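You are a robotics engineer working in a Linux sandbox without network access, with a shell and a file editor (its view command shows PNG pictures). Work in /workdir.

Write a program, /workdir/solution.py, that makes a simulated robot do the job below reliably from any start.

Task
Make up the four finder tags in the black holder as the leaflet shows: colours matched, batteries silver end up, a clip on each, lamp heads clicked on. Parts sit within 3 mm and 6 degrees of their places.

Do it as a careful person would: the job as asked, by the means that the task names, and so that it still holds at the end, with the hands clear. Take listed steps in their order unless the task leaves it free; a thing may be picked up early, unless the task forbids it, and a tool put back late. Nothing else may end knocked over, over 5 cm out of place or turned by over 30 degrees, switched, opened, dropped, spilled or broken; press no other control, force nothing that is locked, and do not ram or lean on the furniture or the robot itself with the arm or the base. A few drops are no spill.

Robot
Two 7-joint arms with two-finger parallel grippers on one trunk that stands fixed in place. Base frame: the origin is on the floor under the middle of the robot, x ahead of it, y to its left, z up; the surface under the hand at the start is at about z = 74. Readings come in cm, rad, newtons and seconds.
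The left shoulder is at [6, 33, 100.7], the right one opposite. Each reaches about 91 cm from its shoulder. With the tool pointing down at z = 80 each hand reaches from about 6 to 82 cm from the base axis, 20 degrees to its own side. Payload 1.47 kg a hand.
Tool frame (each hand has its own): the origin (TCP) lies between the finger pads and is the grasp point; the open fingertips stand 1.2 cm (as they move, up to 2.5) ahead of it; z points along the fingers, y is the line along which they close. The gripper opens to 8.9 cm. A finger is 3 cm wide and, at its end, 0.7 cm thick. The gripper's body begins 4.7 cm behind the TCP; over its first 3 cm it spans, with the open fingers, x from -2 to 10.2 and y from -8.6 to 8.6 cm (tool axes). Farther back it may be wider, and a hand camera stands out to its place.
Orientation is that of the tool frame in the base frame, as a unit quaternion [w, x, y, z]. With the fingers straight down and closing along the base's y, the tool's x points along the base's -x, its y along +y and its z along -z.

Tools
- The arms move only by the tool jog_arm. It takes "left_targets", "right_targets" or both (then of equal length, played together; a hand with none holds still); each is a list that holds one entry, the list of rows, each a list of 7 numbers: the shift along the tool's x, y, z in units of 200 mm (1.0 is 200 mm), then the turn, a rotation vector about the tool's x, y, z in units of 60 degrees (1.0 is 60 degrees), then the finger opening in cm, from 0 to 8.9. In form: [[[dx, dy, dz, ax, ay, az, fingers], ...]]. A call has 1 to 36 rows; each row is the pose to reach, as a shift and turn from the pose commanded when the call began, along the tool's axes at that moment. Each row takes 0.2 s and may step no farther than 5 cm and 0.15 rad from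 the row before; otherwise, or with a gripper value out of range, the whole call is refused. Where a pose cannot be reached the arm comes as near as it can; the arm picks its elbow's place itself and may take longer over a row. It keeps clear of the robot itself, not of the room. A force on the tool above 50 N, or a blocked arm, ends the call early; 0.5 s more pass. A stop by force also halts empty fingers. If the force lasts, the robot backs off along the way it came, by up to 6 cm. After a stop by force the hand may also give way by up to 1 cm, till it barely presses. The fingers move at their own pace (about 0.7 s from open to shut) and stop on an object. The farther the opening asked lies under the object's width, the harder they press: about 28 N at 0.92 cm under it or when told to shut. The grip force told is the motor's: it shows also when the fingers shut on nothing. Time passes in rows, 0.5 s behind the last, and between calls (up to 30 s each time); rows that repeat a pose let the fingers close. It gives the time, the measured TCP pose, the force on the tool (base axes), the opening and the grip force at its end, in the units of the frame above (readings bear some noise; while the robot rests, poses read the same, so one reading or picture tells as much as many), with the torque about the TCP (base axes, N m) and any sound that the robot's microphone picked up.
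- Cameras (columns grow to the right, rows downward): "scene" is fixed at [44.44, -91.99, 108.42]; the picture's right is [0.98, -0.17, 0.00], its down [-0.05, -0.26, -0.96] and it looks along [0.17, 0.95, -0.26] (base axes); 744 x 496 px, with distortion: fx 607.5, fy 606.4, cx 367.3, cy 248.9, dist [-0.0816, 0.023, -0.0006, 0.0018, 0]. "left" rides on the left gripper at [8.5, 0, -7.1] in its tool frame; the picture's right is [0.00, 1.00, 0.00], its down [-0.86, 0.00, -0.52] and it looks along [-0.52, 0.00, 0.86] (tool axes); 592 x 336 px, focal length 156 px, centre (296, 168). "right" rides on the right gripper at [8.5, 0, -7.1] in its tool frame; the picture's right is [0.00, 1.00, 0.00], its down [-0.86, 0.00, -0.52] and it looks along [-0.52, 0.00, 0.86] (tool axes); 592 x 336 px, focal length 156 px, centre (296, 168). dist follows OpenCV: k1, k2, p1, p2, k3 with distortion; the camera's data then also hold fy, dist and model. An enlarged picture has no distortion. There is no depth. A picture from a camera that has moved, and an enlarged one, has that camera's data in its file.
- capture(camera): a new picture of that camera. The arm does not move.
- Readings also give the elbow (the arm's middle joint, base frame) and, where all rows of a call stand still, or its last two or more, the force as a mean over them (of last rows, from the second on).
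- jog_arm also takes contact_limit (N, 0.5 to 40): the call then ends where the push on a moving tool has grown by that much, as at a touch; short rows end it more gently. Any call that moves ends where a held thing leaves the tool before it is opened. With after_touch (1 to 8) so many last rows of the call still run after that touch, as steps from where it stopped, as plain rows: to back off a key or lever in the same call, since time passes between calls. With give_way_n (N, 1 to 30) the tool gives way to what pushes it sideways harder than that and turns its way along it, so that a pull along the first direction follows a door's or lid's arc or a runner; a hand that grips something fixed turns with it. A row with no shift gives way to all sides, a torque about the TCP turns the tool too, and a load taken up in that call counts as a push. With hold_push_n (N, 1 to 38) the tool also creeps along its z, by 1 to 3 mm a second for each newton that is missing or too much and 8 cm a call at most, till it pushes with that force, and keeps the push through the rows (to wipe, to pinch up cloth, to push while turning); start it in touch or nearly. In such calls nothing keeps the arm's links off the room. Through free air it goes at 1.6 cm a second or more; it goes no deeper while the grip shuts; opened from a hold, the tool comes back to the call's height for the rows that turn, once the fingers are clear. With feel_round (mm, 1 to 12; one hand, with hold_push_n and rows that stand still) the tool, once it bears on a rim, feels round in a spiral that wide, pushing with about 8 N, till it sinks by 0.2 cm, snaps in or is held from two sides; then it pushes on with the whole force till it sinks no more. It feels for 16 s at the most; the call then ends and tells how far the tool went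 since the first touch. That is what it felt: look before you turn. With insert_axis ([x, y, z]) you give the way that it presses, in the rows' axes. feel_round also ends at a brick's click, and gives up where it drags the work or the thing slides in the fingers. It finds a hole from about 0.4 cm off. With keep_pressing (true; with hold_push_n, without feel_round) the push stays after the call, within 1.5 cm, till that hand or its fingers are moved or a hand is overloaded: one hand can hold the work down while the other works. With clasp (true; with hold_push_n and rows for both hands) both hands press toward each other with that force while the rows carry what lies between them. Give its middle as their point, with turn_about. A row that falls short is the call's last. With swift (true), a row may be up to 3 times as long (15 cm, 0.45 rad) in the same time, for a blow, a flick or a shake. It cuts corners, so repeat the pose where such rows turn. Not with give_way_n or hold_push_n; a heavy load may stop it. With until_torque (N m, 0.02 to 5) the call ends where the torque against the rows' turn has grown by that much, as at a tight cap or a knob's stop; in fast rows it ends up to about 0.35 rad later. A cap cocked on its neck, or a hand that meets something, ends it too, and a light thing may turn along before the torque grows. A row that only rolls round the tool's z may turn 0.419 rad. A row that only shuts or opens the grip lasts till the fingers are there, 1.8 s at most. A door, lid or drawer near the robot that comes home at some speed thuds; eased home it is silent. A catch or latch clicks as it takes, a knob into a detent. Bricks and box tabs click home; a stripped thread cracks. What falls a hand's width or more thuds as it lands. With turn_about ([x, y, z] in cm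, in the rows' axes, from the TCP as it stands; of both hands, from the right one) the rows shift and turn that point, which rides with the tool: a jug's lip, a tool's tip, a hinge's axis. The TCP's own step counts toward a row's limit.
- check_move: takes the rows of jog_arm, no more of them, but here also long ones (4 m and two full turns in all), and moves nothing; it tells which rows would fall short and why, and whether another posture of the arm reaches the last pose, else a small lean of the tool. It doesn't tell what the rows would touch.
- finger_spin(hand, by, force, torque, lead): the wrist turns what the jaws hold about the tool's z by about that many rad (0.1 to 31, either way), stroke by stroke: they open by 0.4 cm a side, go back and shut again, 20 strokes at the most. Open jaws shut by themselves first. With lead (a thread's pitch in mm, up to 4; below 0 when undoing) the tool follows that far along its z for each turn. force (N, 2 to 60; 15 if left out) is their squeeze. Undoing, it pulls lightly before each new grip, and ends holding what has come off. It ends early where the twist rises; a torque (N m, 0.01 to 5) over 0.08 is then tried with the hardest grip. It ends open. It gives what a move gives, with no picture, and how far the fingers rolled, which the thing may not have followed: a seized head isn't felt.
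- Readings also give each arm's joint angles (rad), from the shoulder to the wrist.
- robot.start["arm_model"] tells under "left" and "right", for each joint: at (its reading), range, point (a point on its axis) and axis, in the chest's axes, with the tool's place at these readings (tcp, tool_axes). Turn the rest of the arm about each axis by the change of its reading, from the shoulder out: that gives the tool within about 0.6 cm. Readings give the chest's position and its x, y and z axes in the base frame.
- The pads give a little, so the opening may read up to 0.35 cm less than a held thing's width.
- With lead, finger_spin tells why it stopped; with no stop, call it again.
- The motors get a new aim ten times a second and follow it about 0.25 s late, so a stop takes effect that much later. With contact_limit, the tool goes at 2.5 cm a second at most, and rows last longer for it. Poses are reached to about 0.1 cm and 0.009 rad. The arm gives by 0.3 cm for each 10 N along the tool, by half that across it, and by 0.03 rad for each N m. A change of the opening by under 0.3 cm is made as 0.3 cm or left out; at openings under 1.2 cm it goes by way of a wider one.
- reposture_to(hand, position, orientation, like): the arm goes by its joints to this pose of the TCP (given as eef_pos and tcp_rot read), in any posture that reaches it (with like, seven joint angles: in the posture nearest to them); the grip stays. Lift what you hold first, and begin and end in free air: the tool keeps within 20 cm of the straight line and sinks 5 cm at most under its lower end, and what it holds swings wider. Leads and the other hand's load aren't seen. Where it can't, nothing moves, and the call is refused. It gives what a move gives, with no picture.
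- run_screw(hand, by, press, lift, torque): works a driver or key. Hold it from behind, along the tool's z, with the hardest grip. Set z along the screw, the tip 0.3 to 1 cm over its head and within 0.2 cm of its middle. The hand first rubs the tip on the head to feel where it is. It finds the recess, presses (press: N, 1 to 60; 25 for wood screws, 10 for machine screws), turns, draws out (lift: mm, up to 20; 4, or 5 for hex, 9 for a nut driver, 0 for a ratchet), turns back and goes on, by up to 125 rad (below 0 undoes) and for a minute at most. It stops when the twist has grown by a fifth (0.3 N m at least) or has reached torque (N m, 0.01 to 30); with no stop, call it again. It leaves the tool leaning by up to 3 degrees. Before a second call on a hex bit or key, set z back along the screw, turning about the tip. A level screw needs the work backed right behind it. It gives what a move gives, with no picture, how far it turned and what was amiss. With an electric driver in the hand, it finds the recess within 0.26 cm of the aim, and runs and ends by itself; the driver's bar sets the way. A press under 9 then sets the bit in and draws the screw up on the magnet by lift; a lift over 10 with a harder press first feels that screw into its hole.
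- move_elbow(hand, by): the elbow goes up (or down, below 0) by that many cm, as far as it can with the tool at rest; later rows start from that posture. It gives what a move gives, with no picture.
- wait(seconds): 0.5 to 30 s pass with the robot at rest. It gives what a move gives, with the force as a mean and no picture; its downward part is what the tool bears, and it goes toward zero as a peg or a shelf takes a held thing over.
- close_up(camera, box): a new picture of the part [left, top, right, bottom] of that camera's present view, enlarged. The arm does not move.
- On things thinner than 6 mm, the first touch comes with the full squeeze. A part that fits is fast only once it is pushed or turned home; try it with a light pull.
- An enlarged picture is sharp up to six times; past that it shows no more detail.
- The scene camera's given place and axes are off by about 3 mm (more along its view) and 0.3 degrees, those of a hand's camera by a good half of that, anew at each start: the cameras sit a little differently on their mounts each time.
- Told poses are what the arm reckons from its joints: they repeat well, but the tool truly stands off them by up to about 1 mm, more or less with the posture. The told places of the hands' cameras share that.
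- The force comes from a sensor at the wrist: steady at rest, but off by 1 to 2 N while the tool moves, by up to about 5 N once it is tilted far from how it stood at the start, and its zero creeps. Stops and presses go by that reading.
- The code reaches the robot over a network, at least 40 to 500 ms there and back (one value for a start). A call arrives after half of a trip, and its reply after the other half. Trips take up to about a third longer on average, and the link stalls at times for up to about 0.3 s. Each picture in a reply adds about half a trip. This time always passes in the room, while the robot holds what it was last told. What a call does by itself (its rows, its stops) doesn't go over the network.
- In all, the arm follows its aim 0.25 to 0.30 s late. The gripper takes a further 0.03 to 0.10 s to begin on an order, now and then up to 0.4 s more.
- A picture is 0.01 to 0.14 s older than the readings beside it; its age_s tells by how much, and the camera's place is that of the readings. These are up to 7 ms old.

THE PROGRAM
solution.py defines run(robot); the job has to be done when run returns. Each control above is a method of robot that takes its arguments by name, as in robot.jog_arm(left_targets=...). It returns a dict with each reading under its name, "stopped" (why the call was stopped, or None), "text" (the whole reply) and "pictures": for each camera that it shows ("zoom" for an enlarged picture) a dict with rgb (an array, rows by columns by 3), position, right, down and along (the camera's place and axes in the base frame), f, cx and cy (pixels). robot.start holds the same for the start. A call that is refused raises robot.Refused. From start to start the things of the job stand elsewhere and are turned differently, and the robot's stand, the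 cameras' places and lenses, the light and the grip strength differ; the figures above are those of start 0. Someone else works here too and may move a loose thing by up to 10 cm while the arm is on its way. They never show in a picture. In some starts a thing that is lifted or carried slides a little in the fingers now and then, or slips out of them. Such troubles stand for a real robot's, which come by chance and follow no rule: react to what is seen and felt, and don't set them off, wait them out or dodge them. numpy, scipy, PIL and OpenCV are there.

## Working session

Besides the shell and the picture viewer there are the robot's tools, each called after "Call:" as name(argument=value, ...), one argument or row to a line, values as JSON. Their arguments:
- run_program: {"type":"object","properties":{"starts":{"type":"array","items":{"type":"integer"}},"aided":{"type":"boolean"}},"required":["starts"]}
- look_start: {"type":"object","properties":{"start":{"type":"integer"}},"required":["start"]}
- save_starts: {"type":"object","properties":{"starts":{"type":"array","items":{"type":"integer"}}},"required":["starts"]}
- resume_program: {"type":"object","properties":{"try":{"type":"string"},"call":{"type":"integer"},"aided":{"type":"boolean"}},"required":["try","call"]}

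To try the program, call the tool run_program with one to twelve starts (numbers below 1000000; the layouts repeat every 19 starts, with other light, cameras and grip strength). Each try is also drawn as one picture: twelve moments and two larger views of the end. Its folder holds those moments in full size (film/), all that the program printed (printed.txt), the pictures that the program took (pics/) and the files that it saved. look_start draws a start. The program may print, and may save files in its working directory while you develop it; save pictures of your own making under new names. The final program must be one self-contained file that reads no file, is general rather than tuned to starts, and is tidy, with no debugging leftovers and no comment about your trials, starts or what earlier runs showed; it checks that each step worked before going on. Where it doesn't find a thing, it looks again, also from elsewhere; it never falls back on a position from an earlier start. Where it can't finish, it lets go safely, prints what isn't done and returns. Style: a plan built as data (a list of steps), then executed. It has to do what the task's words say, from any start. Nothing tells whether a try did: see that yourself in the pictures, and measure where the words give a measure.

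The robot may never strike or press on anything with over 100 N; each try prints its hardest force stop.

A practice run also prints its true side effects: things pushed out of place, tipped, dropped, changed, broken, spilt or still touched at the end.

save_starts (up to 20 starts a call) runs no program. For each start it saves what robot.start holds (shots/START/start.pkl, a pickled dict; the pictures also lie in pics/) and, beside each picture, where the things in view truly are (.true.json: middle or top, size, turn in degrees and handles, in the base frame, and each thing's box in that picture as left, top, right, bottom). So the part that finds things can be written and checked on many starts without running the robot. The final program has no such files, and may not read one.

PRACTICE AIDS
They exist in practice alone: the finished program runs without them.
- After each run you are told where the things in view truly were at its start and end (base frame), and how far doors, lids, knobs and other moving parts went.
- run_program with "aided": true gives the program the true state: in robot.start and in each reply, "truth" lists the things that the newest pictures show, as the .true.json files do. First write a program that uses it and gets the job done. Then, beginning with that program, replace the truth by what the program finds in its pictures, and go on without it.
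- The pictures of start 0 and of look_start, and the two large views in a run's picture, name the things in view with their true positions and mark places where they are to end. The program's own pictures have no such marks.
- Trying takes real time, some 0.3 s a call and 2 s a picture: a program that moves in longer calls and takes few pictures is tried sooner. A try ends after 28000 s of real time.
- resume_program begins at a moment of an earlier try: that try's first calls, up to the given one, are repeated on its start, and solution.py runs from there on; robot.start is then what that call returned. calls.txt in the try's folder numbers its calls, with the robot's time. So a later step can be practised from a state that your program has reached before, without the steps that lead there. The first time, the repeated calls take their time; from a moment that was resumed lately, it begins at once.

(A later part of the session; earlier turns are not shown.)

```bash
cd /workdir && cat src/e_arm.py src/f_planner.py
```

```text
# ---------------------------------------------------------------- the arms

class Trouble(Exception):
    """A step did not go as planned."""


class FellShort(Trouble):
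    """An arm did not reach a pose from the posture that it was in."""


class OutOfReach(Trouble):
    """No arm gets to a place."""


class Chain:
    """An arm's joints, to foresee its posture at a tool pose."""

    def __init__(self, start, side):
        model = start["arm_model"][side]
        chest = pose(start["chest position"], np.transpose(start["chest axes"]))
        self.zero = np.array(model["at"])
        self.points = apply(chest, model["point"])
        self.axes = unit(np.array(model["axis"]) @ chest[:3, :3].T)
        self.tool = chest @ pose(model["tcp"], Rotation.from_matrix(np.transpose(model["tool_axes"])).as_matrix())

    def forward(self, joints):
        """Tool poses, and points and axes of the joints, for rows of joint angles."""
        moved = np.tile(np.eye(4), (len(joints), 1, 1))
        points, axes = [], []
        for point, axis, angles in zip(self.points, self.axes, (joints - self.zero).T):
            points.append(moved[:, :3, :3] @ point + moved[:, :3, 3])
            axes.append(moved[:, :3, :3] @ axis)
            moved[:, :3, :3] = moved[:, :3, :3] @ Rotation.from_rotvec(np.outer(angles, axis)).as_matrix()
            moved[:, :3, 3] = points[-1] - moved[:, :3, :3] @ point
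        return moved @ self.tool, np.stack(points, axis=1), np.stack(axes, axis=1)

    def solve(self, targets):
        """Elbow-up joint angles for tool poses, and how awkward each posture is (inf: out of reach)."""
        wrists = targets[:, :3, 3] - 24 * targets[:, :3, 2] - self.points[0]
        joints = np.tile([0, 0.3, 0, 1.8, 0, 1.3, 0], (len(targets), 1))
        joints[:, 0] = np.arctan2(wrists[:, 1], wrists[:, 0]) * np.sign(self.axes[0, 2])
        freedom = np.array([1, 1, 0.15, 1, 1, 1, 1])
        for k in range(24):
            tools, points, axes = self.forward(joints)
            turns = turn_vector(targets[:, :3, :3] @ tools[:, :3, :3].transpose(0, 2, 1))
            if k < 2:
                joints[:, 6] += np.sum(turns * axes[:, 6], axis=1)
                continue
            error = np.hstack([(targets[:, :3, 3] - tools[:, :3, 3]) / 30, turns])
            rates = np.concatenate([np.cross(axes, tools[:, None, :3, 3] - points) / 30, axes], axis=2)
            rates = rates * freedom[:, None]
            normal = rates.transpose(0, 2, 1) @ rates + 2e-3 * np.eye(6)
            steps = (rates @ np.linalg.solve(normal, error[..., None]))[..., 0] * freedom
            joints += steps / np.maximum(np.abs(steps).max(axis=1, keepdims=True) / 0.3, 1)
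        joints[:, 6] = (joints[:, 6] + np.pi) % (2 * np.pi) - np.pi
        margins = np.column_stack([joints[:, 3] - 0.75, 2.95 - joints[:, 3], 2.75 - np.abs(joints[:, 6]),
                                   joints[:, 5] - 0.15, 2.9 - joints[:, 5], 2.2 - np.abs(joints[:, 4])])
        cost = np.sum(np.clip(1 - margins / 0.4, 0, None) ** 2, axis=1) + 0.05 * joints[:, 6] ** 2
        reached = (np.linalg.norm(error, axis=1) < 0.01) & (margins.min(axis=1) > -0.12)
        return joints, np.where(reached, cost + 6 * (margins.min(axis=1) < 0), np.inf)


class Arm:
    """One arm with its gripper and camera."""

    def __init__(self, robot, side):
        self.robot, self.side = robot, side
        self.chain = Chain(robot.start, side)
        self.width = WIDEST
        self.mount, self.calibrated = MOUNT, False
        self.tint = USUAL_TINT
        self.offset = np.zeros(3)
        self.read(robot.start)
        self.first_view = View(robot.start["pictures"][side], MOUNT, self.opening, self.tint)
        self.offset = apply(inverse(self.tool), self.first_view.tool[:3, 3])
        self.read(robot.start)

    def read(self, reply, sent=None):
        """Take in the readings.  Rows count from the commanded pose, which the tool misses by a hair."""
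        reading = {key[len(self.side) + 1:]: value for key, value in reply.items() if key.startswith(self.side)}
        turned = Rotation.from_quat(np.roll(reading["tcp_rot"], -1)).as_matrix()
        self.tool = pose(reading["eef_pos"], turned) @ pose(self.offset)
        self.aim = self.tool
        if sent is not None and not reply["stopped"] and gap(sent, self.tool)[0] < 0.2:
            self.aim = between(sent, self.tool, 0.3)
        self.joints = np.array(reading["joint angles"])
        self.opening = reading["opening"]
        self.force = np.array(reading.get("mean force", reading["contact_force"]))
        self.stopped, self.text = reply["stopped"], reply["text"]

    def rows(self, poses):
        steps = [inverse(self.aim) @ target for target in poses]
        return [[[*map(float, step[:3, 3] / 20), *map(float, turn_vector(step[:3, :3]) / (60 * DEG)),
                  float(self.width)] for step in steps]]

    def follow(self, poses, **options):
        """Play poses as rows; returns why the arm stopped early, or None."""
        while poses:
            count = next((k for k, target in enumerate(poses[:36]) if gap(self.tool, target)[1] > 2.4), 36)
            sent, poses = poses[:count], poses[count:]
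            self.read(self.robot.jog_arm(**{self.side + "_targets": self.rows(sent)}, **options), sent[-1])
            if self.stopped or (poses and gap(self.tool, sent[-1])[0] > 1):
                return self.stopped or "it fell short"
        return None

    def line(self, waypoints, pace):
        return self.line_from(self.aim, waypoints, pace)

    @staticmethod
    def line_from(start, waypoints, pace):
        """Poses from start through waypoints, at most pace cm apart."""
        stops = [start, *waypoints]
        gaps = np.array([gap(a, b) for a, b in zip(stops, stops[1:])])
        ends = np.cumsum(np.maximum(gaps[:, 0] / pace, gaps[:, 1] / min(0.11, pace / 10)) + 1e-6)
        poses = []
        for way in np.linspace(0, ends[-1], int(ends[-1]) + 2)[1:]:
            k = min(np.searchsorted(ends, way), len(ends) - 1)
            begun = ends[k - 1] if k else 0
            poses.append(between(stops[k], stops[k + 1], (way - begun) / (ends[k] - begun)))
        return poses

    def go(self, *waypoints, pace=3.0, loosely=False):
        """Move through waypoints in free air; loosely means that it may end short of the last."""
        stopped = self.follow(self.line(waypoints, pace) + [waypoints[-1]])
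        distance, angle = gap(self.tool, waypoints[-1])
        if self.stopped:
            raise Trouble(f"the {self.side} arm was stopped: {stopped}")
        if not loosely and (distance > 0.4 or angle > 2 * DEG):
            raise FellShort(f"the {self.side} arm fell short")

    def nudge(self, shift, pace=0.4, **options):
        return self.follow(self.line([shifted(self.aim, shift)], pace), **options)

    def align(self, target, axis):
        """Go to a pose, and creep till the tool is within a hair of it across an axis."""
        self.go(target, pace=0.4)
        for _ in range(4):
            error = np.cross(np.cross(axis, (target - self.tool)[:3, 3]), axis)
            if np.linalg.norm(error) < 0.03:
                return
            self.nudge(error)

    def set_fingers(self, width):
        self.width = float(np.clip(width, 0, WIDEST))
        self.follow([self.aim] * 2)

    def reposture(self, target):
        joints = self.chain.solve(target[None])[0][0]
        told = target @ pose(-self.offset)
        self.read(self.robot.reposture_to(
            hand=self.side, position=told[:3, 3].tolist(), like=joints.tolist(),
            orientation=np.roll(Rotation.from_matrix(told[:3, :3]).as_quat(), 1).tolist()))

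    def view(self, points=None):
        """A picture: the whole view, or one enlarged as far as it still holds the points."""
        if points is None:
            picture = self.robot.capture(camera=self.side)["pictures"][self.side]
        else:
            wide = self.first_view
            pixels = wide.project(apply(wide.camera @ inverse(self.tool @ self.mount), points))[0]
            low, high = np.clip(pixels.min(axis=0), 0, wide.size), np.clip(pixels.max(axis=0), 0, wide.size)
            half = wide.size / 2 * np.clip(np.max((high - low) / wide.size), 1 / 6, 0.9)
            middle = np.clip((low + high) / 2, half, wide.size - half)
            box = np.r_[middle - half, middle + half].tolist()
            picture = self.robot.close_up(camera=self.side, box=box)["pictures"]["zoom"]
        view = View(picture, self.mount, self.opening, self.tint)
        keep(view, picture, self)  #dev
        return view

    def calibrate(self):
        """Find how the camera truly sits on the hand, from where it sees the fingertips."""
        views = []
        for width, sides in ((WIDEST, [(-1,), (1,)]), (2.4, [(-1, 1)])):
            self.set_fingers(width)
            for both in sides:
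                tips = lattice([-2, 2], np.outer(both, width / 2 + np.array([-0.5, 1.3])).ravel(),
                               tip_reach(width) + np.array([-1.6, 0.4]))
                views.append(self.view(apply(self.tool, tips)))
        found = fit([finger_marks(view.opening) for view in views], views, np.eye(4),
                    (0.2,) * 3 + (0.003,) * 3, 0.2, None, held=True, pivot=MOUNT[:3, 3])
        note("calibrate", self.side, found.at[:3, 3], turn_vector(found.at[:3, :3]), found.support)  #dev
        if found.support > 0.5:
            self.mount, self.calibrated = inverse(found.at) @ self.mount, True


# ---------------------------------------------------------------- room to move

CELL = 0.1
ROOMS = (0.1, 0.22, 0.4, 0.7)
ROOM_COSTS = np.array([np.inf, 3.0, 1.2, 0.3, 0.0])


class Ground:
    """The table as seen from above: where it is bare, and how high other people's things may stand."""

    def __init__(self, holder):
        self.level = holder.at[2, 3]
        self.corner = holder.at[:3, 3] - (45, 55, 0)
        self.counts, self.charted = (800, 1200), False
        self.top, self.bare = np.zeros((2, *self.counts[::-1]), bool)
        self.clutter = np.zeros(self.counts[::-1], np.float32)

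    def cells(self, points):
        index = np.round((points[..., :2] - self.corner[:2]) / CELL).astype(np.int32)
        return np.clip(index[..., 1], 0, self.counts[1] - 1), np.clip(index[..., 0], 0, self.counts[0] - 1)

    def raster(self, things):
        heights = np.zeros_like(self.clutter)
        for thing in things:
            points = thing.points
            np.maximum.at(heights, self.cells(points), points[:, 2] - self.level)
        return heights

    def chart(self, views, things):
        """Pale clutter may slope up as the leaflet does; any other is taken as a tall box too."""
        seen, bare, pale = (np.zeros_like(self.clutter) for _ in range(3))
        for view in views:
            clear = ~view.blind & ~np.any([view.cover(thing, 1) for thing in things], axis=0)
            for total, image in ((seen, clear), (bare, clear & (view.paints == PAINTS.index("table"))),
                                 (pale, clear & (view.paints == PAINTS.index("grey")))):
                total += view.plan(image.astype(np.float32), self.corner, CELL, self.counts)
        under = cv2.dilate(self.raster(things), disc(0.8, CELL)) > 0
        self.bare = (bare > 0.45 * np.maximum(seen, 1)) | under
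        top = cv2.morphologyEx(self.bare.astype(np.uint8), cv2.MORPH_OPEN, disc(1.5, CELL))
        top = cv2.morphologyEx(top, cv2.MORPH_CLOSE, disc(2.0, CELL))
        labels = cv2.connectedComponents(top)[1]
        self.top = top = labels == labels[self.cells(things[0].middle)]
        self.bare &= top
        boxes = cv2.morphologyEx((~top & (seen > 0.5) & (pale + bare < 0.3 * seen)).astype(np.uint8),
                                 cv2.MORPH_OPEN, disc(1.2, CELL))
        inside = cv2.distanceTransform((~top).astype(np.uint8), cv2.DIST_L2, 5) * CELL
        self.clutter = np.maximum(np.minimum(1.5 * inside, 22), 8.5 * boxes).astype(np.float32)
        self.clutter[:, :np.flatnonzero(top.sum(axis=0) > 200)[0] + 10] = 0
        self.charted = True
        keep_ground(self)  #dev


class Terrain:
    """The heights of all things on the table, widened by several margins."""

    def __init__(self, ground, things):
        self.ground = ground
        heights = ground.raster(things)
        widened = [cv2.dilate(heights, disc(room, CELL)) for room in ROOMS]
        self.layers = [np.where(layer > 0, layer + room, 0.06 + 0.25 * room) for layer, room in zip(widened, ROOMS)]
        self.wide = np.maximum(cv2.dilate(widened[-1], disc(0.8, CELL)), cv2.dilate(ground.clutter, disc(0.5, CELL)))

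    def placed(self, tools, points):
        world = points @ tools[:, :3, :3].transpose(0, 2, 1).astype(np.float32) + tools[:, None, :3, 3]
        return self.ground.cells(world), world[..., 2] - self.ground.level

    def cost(self, tools, points):
        """How cramped it is for points of the tool's frame to come straight down to each tool pose."""
        costs = []
        for k in range(0, len(tools), 100):
            cells, heights = self.placed(tools[k:k + 100], points)
            room = np.sum([np.all(heights > layer[cells], axis=1) for layer in self.layers], axis=0)
            into = np.max(self.ground.clutter[cells] - heights, axis=1)
            costs.append(ROOM_COSTS[room] + np.where(into > 0, 10 + 3 * into, np.clip(into + 1.5, 0, None) ** 2))
        return np.concatenate(costs)

    def lift(self, tools, points, unknown=0):
        """By how much each tool pose must rise to pass well over everything, and over unknown things so high."""
        cells, heights = self.placed(tools, points)
        return np.max(np.maximum(self.wide[cells], unknown) - heights, axis=1) + 1.2


# ---------------------------------------------------------------- grips

Grip = namedtuple("Grip", "part width cost")
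Kind = namedtuple("Kind", "name shape grips mouth overhang play touch")
Move = namedtuple("Move", "cost arm part tool grip slack goals")
SLACKS = {0.9: 0.0, 0.45: 1.2}


def grip_at(lean, spin, anchor, across, depth, width):
    """The part's pose in the tool's frame, when its anchor lies between the pads, depth behind the tips.

    At lean 0 the tool points down the part's axis; a positive lean turns the camera toward its top.
    """
    rotation = turn(EZ * spin) @ frame(-EZ, -EX) @ turn(EY * lean)
    return inverse(pose(anchor - rotation @ (across, 0, tip_reach(width) - depth), rotation))


def bite(part, width, line):
    """How much of a contact line lies well on the pads."""
    points = apply(part, np.linspace(*line, 41))
    behind = tip_reach(width) - points[:, 2]
    on_pads = (np.abs(points[:, 0]) < PAD_HALF_WIDTH - 0.12) & (behind > 0.25) & (behind < PAD_LENGTH)
    return on_pads.mean() * np.linalg.norm(line[1] - line[0])


def lean_cost(lean):
    """Aiming is surest where the camera looks nearly down the part's axis."""
    return float(np.clip(abs(lean - 45 * DEG) / (45 * DEG) - 0.4, 0, 1.5) ** 2)


def round_grips(width, ends, heights, depths, least, enough):
    grips = []
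    for lean, height, depth in itertools.product(np.arange(-170, 181, 10) * DEG, heights, depths):
        part = grip_at(lean, 0, height * EZ, 0, depth, width)
        held = bite(part, width, np.outer(ends, EZ))
        if held >= least:
            grips.append(Grip(part, width, 2 * max(1 - held / enough, 0) + lean_cost(lean)))
    return grips


def clip_grips():
    """The ring has twelve flats: it sits firmly on these, and may roll off a corner.  The tail is a last resort."""
    grips, leans = [], np.arange(-168, 181, 15) * DEG
    spins = {0: 1.4, 15: 0, -15: 0, 30: 1.6, -30: 1.6, 55: 1.8, -55: 1.8, 90: 1.4}
    for (angle, askew), half in itertools.product(spins.items(), (0, 180)):
        spin = (angle + half) * DEG
        closing = heading(spin + 90 * DEG)
        extent = CLIP.points @ closing
        width, anchor = np.ptp(extent), RING_HEIGHT / 2 * EZ + closing * (extent.max() + extent.min()) / 2
        for lean, (across, depth) in itertools.product(leans, [(0, 0.6), (0, 0.85), (0.7, 0.7), (-0.7, 0.7), (0, 1.1)]):
            part = grip_at(lean, spin, anchor, across, depth, width)
            grips.append(Grip(part, round(width, 2), askew + lean_cost(lean) + abs(depth - 0.85) + abs(across)))
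    return grips + [Grip(grip_at(lean, spin, np.array([1.45, 0, -1.7]), 0, 0.6, 0.97), 0.97, 6)
                    for lean in leans[np.abs(leans) > 100 * DEG] for spin in (0, np.pi)]


def end_grips(length):
    """Grips from end to end, to free a lying part that has no room at its sides."""
    rotation = np.column_stack([-EY, EZ, -EX])
    return [Grip(inverse(pose(length / 2 * EZ - rotation @ (across, 0, tip_reach(length) - 0.7), rotation)), length, 4)
            for across in (-0.7, 0, 0.7)]


# A part meets the rim of its seat when it is mouth short of where it is let go, and is clear of the
# seat overhang higher up.  It goes in if it is off by no more than play, and is lowered with touch N.
BARRELS = Kind("barrel", BARREL, round_grips(2.18, (0.1, BARREL_SHOULDER), (2.5, 3.3, 4.0, 4.6), (0.4, 0.8, 1.2), 1.2, 2.0),
               mouth=HOLDER_TOP - HOLE_FLOOR, overhang=0, play=0.15, touch=8)
BATTERIES = Kind("battery", BATTERY, round_grips(1.0, (0, 4.25), (2.2, 3.4, 3.8, 4.2), (0.33, 0.55, 0.8), 0.6, 1.2),
                 mouth=1.8, overhang=0, play=0.11, touch=4)
CLIPS = Kind("clip", CLIP, clip_grips(), mouth=BARREL_TOP - BARREL_SHOULDER, overhang=1.2, play=0.07, touch=2.5)
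HEADS = Kind("lamp head", HEAD,
             round_grips(2.55, (0, 3.39), (1.5, 2.0, 2.5, 3.0), (0.2, 0.45, 0.7, 1.0), 1.3, 2.4) + end_grips(HEAD_TOP),
             mouth=BARREL_TOP - BARREL_SHOULDER - RING_HEIGHT, overhang=0.8, play=0.1, touch=4)
KINDS = {kind.shape: kind for kind in (BARRELS, BATTERIES, CLIPS, HEADS)}


def spun(shape, at, step=15):
    """The poses that a part of this shape looks the same in."""
    if shape is CLIP:
        return at[None]
    at = pose(at[:3, 3], frame(at[:3, 2], EZ if abs(at[2, 2]) < 0.9 else EX))
    return np.array([at @ pose(rotation=turn(EZ * angle)) for angle in np.arange(0, 360, step) * DEG])


def slant_cost(tools):
    """Tools are best kept near upright, with the fingers closing level."""
    tilt, roll = np.arccos(np.clip(-tools[:, 2, 2], -1, 1)), np.abs(np.arcsin(np.clip(tools[:, 2, 1], -1, 1)))
    cost = 0.5 * (tilt / (50 * DEG)) ** 3 + (roll / (12 * DEG)) ** 2 + 3 * (tilt > 82 * DEG)
    return np.where((tilt < 97 * DEG) & (roll < 35 * DEG), cost, np.inf)


def pick_options(part, terrain, arms, breadth):
    """The ways to take a part, as moves that have no goals yet; the cheapest first."""
    grips = KINDS[part.shape].grips
    poses = spun(part.shape, part.at)
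    tools = (poses[None] @ np.array([inverse(grip.part) for grip in grips])[:, None]).reshape(-1, 4, 4)
    which = np.repeat(np.arange(len(grips)), len(poses))
    slant = slant_cost(tools)
    costs = slant + np.array([grip.cost for grip in grips])[which]
    widths = np.array([grip.width for grip in grips])[which]
    tips = tools[:, 2, 3] + tools[:, 2, 2] * tip_reach(widths) - 1.6 * np.abs(tools[:, 2, 0])
    usable = np.flatnonzero((slant < 4.5) & (tips > terrain.ground.level + 0.08))
    usable = usable[np.argsort(costs[usable])[:breadth]]
    cramped, slacks = np.full(len(tools), np.inf), np.zeros(len(tools))
    for width, (slack, extra) in itertools.product(set(widths[usable]), SLACKS.items()):
        some = usable[(widths[usable] == width) & (cramped[usable] > extra)]
        if len(some):
            cost = terrain.cost(tools[some], hand_points(round(width + slack, 1))) + extra
            slacks[some] = np.where(cost < cramped[some], slack, slacks[some])
            cramped[some] = np.minimum(cost, cramped[some])
    usable = usable[np.isfinite(cramped[usable])]
    moves = {}
    for arm, extra in arms.items() if len(usable) else ():
        raised = tools[usable] + pose(5 * EZ) - np.eye(4)
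        totals = costs[usable] + cramped[usable] + arm.chain.solve(raised)[1] + extra
        for i, total in sorted(zip(usable, totals), key=lambda item: item[1]):
            if np.isfinite(total):
                moves.setdefault((arm, which[i]), Move(total, arm, part, tools[i], grips[which[i]], slacks[i], None))
    return sorted(moves.values(), key=lambda move: move.cost)


def best_setting(arm, held, width, goals, terrain):
    """Cost and index of the goal pose to which an arm brings a part best, held as it is."""
    tools = goals @ inverse(held)
    costs = slant_cost(tools)
    for stage in (lambda some: arm.chain.solve(some + pose(3 * EZ) - np.eye(4))[1],
                  lambda some: terrain.cost(some, hand_points(round(width + 0.8, 1))),
                  lambda some: 0.3 * terrain.cost(some, hand_points(round(width, 1)))):
        usable = np.isfinite(costs)
        if usable.any():
            costs[usable] += stage(tools[usable])
    return float(costs.min()), int(costs.argmin())


def best_move(options, goals, terrain, limit=np.inf):
    """The cheapest of the options, counting in what it costs to bring the part to one of the goals."""
    best, barred = None, set()
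    for move in options:
        if move.cost >= limit:
            break
        key = move.arm, tuple(np.round(move.grip.part[:3, :3], 2).ravel())
        tools = goals @ inverse(move.grip.part)
        if key in barred or move.cost + slant_cost(tools).min() >= limit:
            continue
        cost = move.cost + best_setting(move.arm, move.grip.part, move.grip.width, goals, terrain)[0]
        if cost < limit:
            best, limit = move._replace(cost=cost, goals=goals), cost
        elif not np.isfinite(cost) and not np.isfinite(move.arm.chain.solve(tools)[1] + slant_cost(tools)).any():
            barred.add(key)
    return best
```

```bash
cd /workdir && cat src/g_bench.py; cat dev/devhooks.py dev/brief.py
```

```text
# ---------------------------------------------------------------- knowing the table and moving over it

SURVEY_SPOTS = ((0, 26), (-16, 26), (0, 3), (-16, 3), (-16, -20), (0, -20))
SURVEY_SHIFTS = ((0, 0, 0), (-3, -14, 0), (-3, 14, 0), (5, 0, 0))
TALLEST = BARREL_TOP
Load = namedtuple("Load", "part at width")


def box_round(point, radius):
    return point + radius * lattice(*[(-1, 1)] * 3) * 0.8


class Bench:
    """The two arms, and what is known of the things on the table."""

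    def __init__(self, robot):
        self.robot = robot
        self.arms = [Arm(robot, side) for side in ("left", "right")]
        self.arm = self.load = self.ground = None
        self.holder, self.rack = Thing("holder", HOLDER), Thing("battery rack", RACK)
        self.fixtures = [self.holder, self.rack, Thing("peg board", PEG_BOARD)]
        self.parts = [Thing(f"{colour} {kind.name}", kind.shape, colour)
                      for kind in (BARRELS, HEADS) for colour in COLOURS]
        self.parts += [Thing(kind.name, kind.shape) for kind in (BATTERIES, CLIPS) for _ in COLOURS]

    def things(self, *without):
        return [thing for thing in self.fixtures + self.parts if thing.at is not None and thing not in without]

    def terrain(self, *without):
        return Terrain(self.ground, self.things(*without))

    def lose(self, part):
        note("lost", part.name)  #dev
        if part.at is not None:
            part.last_seen = part.middle
        part.at, part.sure, part.tag = None, False, None

    # ---- moving

    def park(self, arm):
        side = 1 if arm.side == "left" else -1
        arm.reposture(pose((25, 55 * side, 102), frame(-EZ)))

    def rise(self):
        """Straight up, till the hand may swing about freely."""
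        arm = self.arm
        lift = max(self.terrain().lift(arm.tool[None], self.carried())[0] + 6,
                   self.ground.level + 16 - apply(arm.tool, self.carried())[:, 2].min())
        if lift > 0.5:
            arm.go(shifted(arm.tool, lift * EZ), pace=4.0, loosely=True)

    def use(self, arm):
        """Only one arm is over the table at a time."""
        if arm is not self.arm:
            if self.arm:
                self.rise()
                self.park(self.arm)
            self.arm = arm

    def carried(self):
        """Points on the hand and on what it holds, in the tool's frame."""
        points = hand_points(round(max(self.arm.opening, self.arm.width), 1))
        return np.vstack([points, apply(self.load.at, self.load.part.shape.points)]) if self.load else points

    def route(self, target):
        """Poses that lead to right above the target, at the lowest safe height."""
        arm, points = self.arm, self.carried()
        joints = arm.chain.solve(np.array([arm.tool, shifted(target, 3 * EZ)]))[0]
        distance, swing = gap(arm.tool, target)[0], np.abs(joints[1] - joints[0])
        shares = np.linspace(0, 1, int(max(distance / 2.5, swing.max() / 0.15)) + 2)
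        route = np.array([between(arm.tool, target, share) for share in shares])
        if swing[6] > 1.5:
            swung = arm.chain.forward(joints[0] + np.outer(shares, joints[1] - joints[0]))[0]
            route[1:-1, :3, :3] = swung[1:-1, :3, :3]
        far = np.linalg.norm((target - arm.tool)[:2, 3]) > 12
        heights = route[:, 2, 3] + np.maximum(self.terrain().lift(route, points, TALLEST if far else 0), 0)
        heights = np.max([heights, np.r_[heights[1:], 0], np.r_[0, heights[:-1]]], axis=0)
        route[:, 2, 3] = np.minimum(np.maximum.accumulate(heights), np.maximum.accumulate(heights[::-1])[::-1])
        return route

    def travel(self, target, loosely=False):
        """Up, across and down to the target.

        A long way with an empty hand is gone by the joints, and so is one to a level tool, to keep the wrist high.
        """
        arm = self.arm
        joints = arm.chain.solve(shifted(target, 3 * EZ)[None])[0][0]
        awkward = abs(arm.joints[2]) > 0.5 or abs(joints[0] - arm.joints[0]) > 0.45 or abs(joints[6]) > 2.2
        wrist_over = -target[2, 2] < np.cos(72 * DEG) and abs(joints[4] - arm.joints[4]) > 0.8
        pace = 2.5 if self.load else 4.0
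        if not wrist_over and (self.load or not awkward or gap(arm.tool, target)[0] < 3):
            with contextlib.suppress(FellShort):
                arm.go(*self.route(target), target, pace=pace)
                return
            note("  fell short; swing")  #dev
        self.swing_over(target)
        arm.go(*self.route(target), target, pace=pace, loosely=loosely)

    def swing_over(self, target):
        """Get into the usual posture, in free air above the target."""
        self.rise()
        lift = max(self.route(target)[:, 2, 3].max() + 5 - target[2, 3],
                   self.ground.level + 16 - apply(target, self.carried())[:, 2].min())
        inward = unit((self.arm.chain.points[0] - target[:3, 3]) * (1, 1, 0))
        above = np.array([shifted(target, lift * EZ + back * inward) for back in range(0, 25, 4)])
        self.arm.reposture(above[np.isfinite(self.arm.chain.solve(above)[1]).argmax()])

    # ---- looking

    def viewpoint(self, point, distance, slants, target=None, unlike=None):
        """An arm and its tool pose for a look at a point, from a direction unlike a given one."""
        lines = [np.sin(slant) * heading(angle) - np.cos(slant) * EZ for slant in np.array(slants) * DEG
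                 for angle in (np.arange(0, 360, 30) * DEG if slant else [0])]
        others = self.things(target)
        tools, costs = [], []
        for line in lines:
            eye = point - distance * line
            cost = 2 * abs(angle_between(line, -EZ) - slants[0] * DEG)
            if target:
                hiders = in_the_way(eye, point, target.shape.radius, others)
                cost += 6 * (1 - unhidden(eye, target.points[::23], hiders).mean())
            if unlike is not None:
                cost += 8 * max(40 * DEG - angle_between(line, unlike), 0)
            for roll, lean in itertools.product(np.arange(-90, 91, 30) * DEG, (8 * DEG, 24 * DEG)):
                rotation = frame(line, heading(roll)) @ turn(EY * lean)
                tools.append(pose(eye - rotation @ MOUNT[:3, 3], rotation))
                costs.append(cost + 0.8 * abs(roll) + 0.5 * lean)
        tools, costs = np.array(tools), np.array(costs)
        points = hand_points(WIDEST)[::3]
        costs += slant_cost(tools) + 20 * np.maximum(self.terrain().lift(tools, points), 0)
        costs += 20 * np.maximum(self.ground.level + 7.5 - tools[:, 2, 3] - 2.5 * tools[:, 2, 2], 0)
        totals = np.array([costs + arm.chain.solve(tools)[1] + 1.5 * (arm is not self.arm) for arm in self.arms])
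        side, best = np.unravel_index(totals.argmin(), totals.shape)
        if totals[side, best] > 25:
            raise OutOfReach("there is no place to look from")
        return self.arms[side], tools[best]

    def look_from(self, arm, tool):
        self.use(arm)
        self.travel(tool, loosely=True)
        if not arm.calibrated:
            arm.calibrate()
            arm.tint = arm.view().tint_at(apply(self.holder.at, lattice(np.arange(-20, 4, 0.5), range(-20, 21), [0])))

    def look_down(self, spots, size):
        """Views from high above of the stretches of table round some spots, as far as they can be reached."""
        for spot in spots:
            with contextlib.suppress(OutOfReach):
                self.look_from(*self.viewpoint(spot, 30, (0, 12, 24)))
                yield self.arm.view(spot + lattice([-size[0], size[0]], [-size[1], size[1]], [0]))

    def close_views(self, point, radius, target=None, slants=(25, 12, 38, 0)):
        """Two enlarged views of a place, from different sides."""
        views = []
        for _ in range(2):
            unlike = unit(point - views[0].eye) if views else None
            self.look_from(*self.viewpoint(point, 19.5, slants, target, unlike))
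            views.append(self.arm.view(box_round(point, radius)))
        return views

    def inspect(self, part):
        """Look closely at how a loose part lies; returns whether it is there."""
        spot, others = part.middle, self.things(part)
        views = self.close_views(spot, part.shape.radius + 1.5, part)
        quality, at = pin_down(part, views, spot, self.ground.level, others)
        if quality < CLEAR_FIT:
            quality, at = max((quality, at), judge(part, views, part.at, ANYHOW, 0.3, others), key=lambda item: item[0])
        note("inspect", part.name, quality, at)  #dev
        if quality > FAIR_FIT:
            part.at, part.sure = at, True
        else:
            self.lose(part)
        return part.at is not None

    def find(self, like, views, low, high):
        """Search a region for the missing parts like this one, and look closely where the views leave a doubt."""
        missing = [part for part in self.parts if part.name == like.name and part.at is None]
        ground, top = self.ground, self.holder.points
        spots = spots_of(like, views, low, high, ground.level, ground, self.things())[:6 + 2 * len(missing)]
        spots += spots_of(like, views, top.min(axis=0), top.max(axis=0), top[:, 2].max(), ground, self.things())[:3]
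        doubtful = []
        for spot in spots:
            quality, at = pin_down(like, views, spot, ground.level, self.things())
            note("find", like.name, spot, quality)  #dev
            if quality > 0.68:
                missing.pop(0).at = at
            elif quality > 0.35:
                doubtful.append((quality, at))
            if not missing:
                return
        for _, at in sorted(doubtful, key=lambda item: -item[0])[:len(missing) + 2]:
            if missing and all(np.linalg.norm(apply(at, like.shape.middle) - part.middle) > 0.8
                               for part in self.parts if part.at is not None):
                missing[0].at = at
                if self.inspect(missing[0]):
                    missing.pop(0)
                else:
                    missing[0].last_seen = None

    def find_holder(self):
        level = START_LEVEL
        low, high = (25, -55, level), (95, 55, level)
        rests = headings(HOLDER, np.eye(4), 5 * DEG)
        views = [arm.first_view for arm in self.arms]
        for arm, y in zip(self.arms[::-1] * 2 + [None], (-5, 10, -30, 35, None)):
            quality, at = search(self.holder, views, rests, low, high, 0.6, (1, 1, 0.3, 0.01, 0.01, 0.5), [])
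            note("holder", quality, at)  #dev
            if quality > FAIR_FIT:
                self.holder.at = pose(np.r_[at[:2, 3], level], frame(EZ, at[:3, 0]))
                return
            if arm:
                arm.reposture(pose((45, y, level + 28), frame(-EZ) @ turn(EY * 25 * DEG)))
                views = [arm.view()]
                self.park(arm)
        raise Trouble("the holder is not to be seen")

    def survey(self, shift=(0, 0, 0)):
        """Look over the whole table; the first time, also chart it."""
        spots = apply(self.holder.at, [(x, y, 0) for x, y in SURVEY_SPOTS]) + shift
        low, high = spots.min(axis=0) - (14, 14, 0), spots.max(axis=0) + (16, 22, 0)
        views, wide = [], []
        for view in self.look_down(spots, (14, 25)):
            views.append(view)
            if not self.ground.charted and view.eye[0] > spots[:, 0].mean():
                wide.append(self.arm.view())
        if self.ground.charted:
            self.take_stock(views, low, high)
            return
        self.holder.at = judge(self.holder, views, self.holder.at, (1, 1, 0.5, 0.001, 0.001, 0.5), 0.4, [])[1]
        self.ground = Ground(self.holder)
        self.find_boards(views, low, high)
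        self.ground.chart(views + wide, self.things())
        self.take_stock(views, low, high)
        self.ground.chart(views + wide, self.things())

    def take_stock(self, views, low, high):
        """Keep what still lies as known in these views, and search a region for the rest."""
        self.find_boards(views, low, high)
        for part in self.gone(views):
            self.lose(part)
        self.find_racked_batteries(views)
        for part in {part.name: part for part in self.parts if part.at is None}.values():
            self.find(part, views, low, high)

    def find_boards(self, views, low, high):
        """The battery rack and the peg board, unless they are seen to stand where they did."""
        spread, level = (1, 1, 0.05, 0.002, 0.002, 0.5), self.ground.level
        for board in self.fixtures[1:]:
            known = self.things(board)
            if board.at is None or judge(board, views, board.at, spread, 0.2, known)[0] < FAIR_FIT:
                quality, at = search(board, views, headings(board.shape, np.eye(4), 5 * DEG)[:36],
                                     np.r_[low[:2], level], np.r_[high[:2], level], 0.5, spread, known, tries=3)
                note(board.name, quality, at)  #dev
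                board.at = at if quality > (FAIR_FIT if board.at is None else CLEAR_FIT) else board.at

    def find_racked_batteries(self, views):
        batteries = [part for part in self.parts if part.shape is BATTERY]
        for y in ROW_PLACES if self.rack.at is not None else ():
            place = self.rack.at @ pose((0, y, RACK_FLOOR))
            missing = [part for part in batteries if part.at is None]
            if missing and all(part.at is None or shape_gap(BATTERY, part.at, place)[0] > 1 for part in batteries):
                flipped = place @ pose(BATTERY_TOP * EZ, turn(EX * np.pi))
                quality, at = best_fit(missing[0], views, (place, flipped), (0.1, 0.1, 0.05, 0.04, 0.04, 1), 0.15,
                                       self.things())
                note("racked", quality, at)  #dev
                missing[0].at = at if quality > 0.4 else None

    def gone(self, views):
        """The loose parts in whose places the views show something else."""
        gone = []
        for part in self.parts:
            if part.at is not None and not part.tag:
                near = [view for view in views if view.scale(part.middle) > 6]
                paints, count = agreement(part, part.at, near, self.things(part))
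                if count > 12 and paints < 0.3: note("  weak", part.name, paints, count)  #dev
                if count > 12 and paints < (0.1 if part.colour else -0.25):
                    gone.append(part)
        return gone

    def review(self):
        """Check in a wide view that the loose parts round the hand still lie where they did."""
        gone = self.gone([self.arm.view()])
        for part in gone:
            self.lose(part)
        if gone:
            raise Trouble(f"the {gone[0].name} has been moved")

    def find_lost(self):
        """Look for the parts that have gone, first round where they were and then everywhere."""
        for part in self.parts:
            if part.at is None and part.last_seen is not None:
                spot, part.last_seen = np.r_[part.last_seen[:2], self.ground.level], None
                views = list(self.look_down(spot + lattice([-3], [-7, 7], [0]), (15, 22)))
                self.take_stock(views, spot - (15, 20, 0), spot + (15, 20, 0))
                if part.at is None:
                    self.survey()


# ---------------------------------------------------------------- development hooks
import pickle, time, os, traceback
DEV = dict(n=0, calls=0, t0=time.time(), truth=None, live=False)
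def fmt(a):
    if isinstance(a, np.ndarray):
        if a.shape == (4, 4): return fmt(a[:3, 3]) + 'z' + fmt(a[:3, 2]) + 'x' + fmt(a[:3, 0])
        return '[' + ' '.join('%.3f' % v if abs(v) < 10 else '%.2f' % v for v in a.ravel()) + ']'
    if isinstance(a, (float, np.floating)): return '%.3f' % a
    return str(a)
def note(*a):
    line = ' '.join(fmt(x) for x in a)
    if DEV['live']:
        with open('log.txt', 'a') as f: print(line, file=f)
    elif DEV.get('echo', True): print(line)
def keep(view, picture, arm):
    view.number = DEV['n']; DEV['n'] += 1
    if DEV['live']:
        pickle.dump(dict(picture=picture, mount=arm.mount, opening=arm.opening, tint=arm.tint, side=arm.side, truth=DEV['truth'], state=state()), open('v%03d.pkl' % view.number, 'wb'))
        note('   view', view.number, 'f', int(view.focal))
def state():
    j = DEV.get('job')
    return j and dict(at=[t.at for t in j.fixtures + j.parts], tag=[t.tag for t in j.fixtures + j.parts], extra=[{k: v for k, v in t.__dict__.items() if k not in ('shape', 'at', 'tag')} for t in j.fixtures + j.parts], load=j.load and (j.parts.index(j.load.part), j.load.at, j.load.width))
def restore(robot, n):
    """A job in the state it had at view n of the resumed try."""
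    job = Job(robot); DEV['job'] = job; run = '/workdir/runs/' + RESUME
    for k in range(n + 1):
        d = pickle.load(open('%s/v%03d.pkl' % (run, k), 'rb')); arm = job.arms[d['side'] == 'right']
        arm.mount, arm.tint = d['mount'], d['tint']; arm.calibrated = not np.allclose(arm.mount, MOUNT)
    st = d['state']; job.arm = arm
    for t, at, tag in zip(job.fixtures + job.parts, st['at'], st['tag']): t.at, t.tag = at, tag
    for t, ex in zip(job.fixtures + job.parts, st.get('extra', ())): t.__dict__.update(ex)
    for a in job.arms: a.read(robot.now); a.width = a.opening
    if st['load']: job.load = Load(job.parts[st['load'][0]], *st['load'][1:]); arm.width = job.load.width - SQUEEZE
    job.ground = Ground(job.holder)
    if os.path.exists(run + '/ground.npz'): job.ground.__dict__.update(np.load(run + '/ground.npz')); job.ground.charted = True; keep_ground(job.ground)
    return job
def keep_ground(g):
    if DEV['live']: np.savez_compressed('ground.npz', top=g.top, bare=g.bare, clutter=g.clutter, corner=g.corner)
def held_truth(view, part, at):
    w = view.tool @ at; p = part.shape.points @ w[:3, :3].T + w[:3, 3]; c = apply(w, part.shape.middle)
    ts = [t for t in DEV['truth'] or () if t['name'].endswith(KINDS[part.shape].name)]
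    if not ts: return ''
    t = min(ts, key=lambda t: np.linalg.norm(t['centre'] - c))
    return 'true-est(tool) ' + fmt((t['centre'] - c) @ view.tool[:3, :3]) + ' tilt %s vs %.1f' % (t['tilt'], np.degrees(np.arccos(np.clip(w[2, 2], -1, 1))))
class Logged:
    def __init__(s, robot):
        s.robot = robot; s.start = robot.start; s.Refused = robot.Refused; DEV['live'] = True; DEV['truth'] = robot.start.get('truth')
        pickle.dump(robot.start, open('start.pkl', 'wb'))
    @classmethod
    def resumed(cls, robot, run):
        s = cls(robot); s.now = robot.start; s.start = pickle.load(open('/workdir/runs/%s/start.pkl' % run, 'rb')); pickle.dump(s.start, open('start.pkl', 'wb')); return s
    def __getattr__(s, name):
        def call(**kw):
            DEV['calls'] += 1
            r = getattr(s.robot, name)(**kw)
            if r.get('truth'): DEV['truth'] = r['truth']
            if name not in ('capture', 'close_up', 'check_move'):
                h = kw.get('hand') or ('left' if 'left_targets' in kw else 'right')
                rows = kw.get(h + '_targets', [[]])[0]
                extra = [l for l in r['text'].split('\n') if not l.startswith(('left_', 'right_', 'chest', 'time', 'truth', 'left joints', 'right joints'))]
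                note('   #%d' % DEV['calls'], name[:3], h[0], len(rows), {k: v for k, v in kw.items() if k not in ('hand', 'position', 'orientation', 'like') and 'targets' not in k} or '', 't', r['time'], r[h + '_eef_pos'], 'w', r[h + '_opening'], 'g', r[h + '_grip_force'], 'F', r[h + '_contact_force'], 'q', np.round(r[h + '_joint angles'], 2).tolist(), r['stopped'] or '', ' | '.join(extra)[:300])
            return r
        return call
_run = run
def run(robot):
    try: _run(Logged.resumed(robot, globals()['RESUME']) if 'RESUME' in globals() else Logged(robot))
    finally: note('real seconds', time.time() - DEV['t0'], 'cpu', time.process_time())
import sys,re
# prints moves with only the noteworthy lines
for run in sys.argv[1:]:
    print('==',run); v=None; last=None
    for l in open('runs/%s/log.txt'%run):
        l=l.rstrip()
        if l.startswith('   view'): v=l.split()[1]; continue
        if l.startswith('MOVE'):
            m=re.match(r'MOVE (\w+) (.*) (left|right) (\w+) (\S+) .*lean (\S+)',l); print('M v%s'%v,m[1],m[2],m[3][0],m[4],m[5][:4],'lean',m[6][:-4])
        elif l.startswith('load'):
            n=[float(x) for x in re.findall(r'-?\d+\.\d+',l)]
            if 'true' in l and (max(map(abs,n[10:13]))>.17 or max(map(abs,n[4:7]))>.15 or max(map(abs,n[7:10]))>2.5): print('   v%s'%v,re.sub(r'(\.\d\d)\d',r'\1',l))
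        elif l.startswith('TROUBLE'):
            if l!=last: print('   v%s'%v,l[:120])
            last=l
        elif 'short after' in l or 'fell short' in l: print('   ',l[:110])
        elif l.startswith('   #') and ('heard' in l and 'snap' not in l or 'left the' in l): print('   ',l[:30],l[l.rfind(']')+1:][:100])
```

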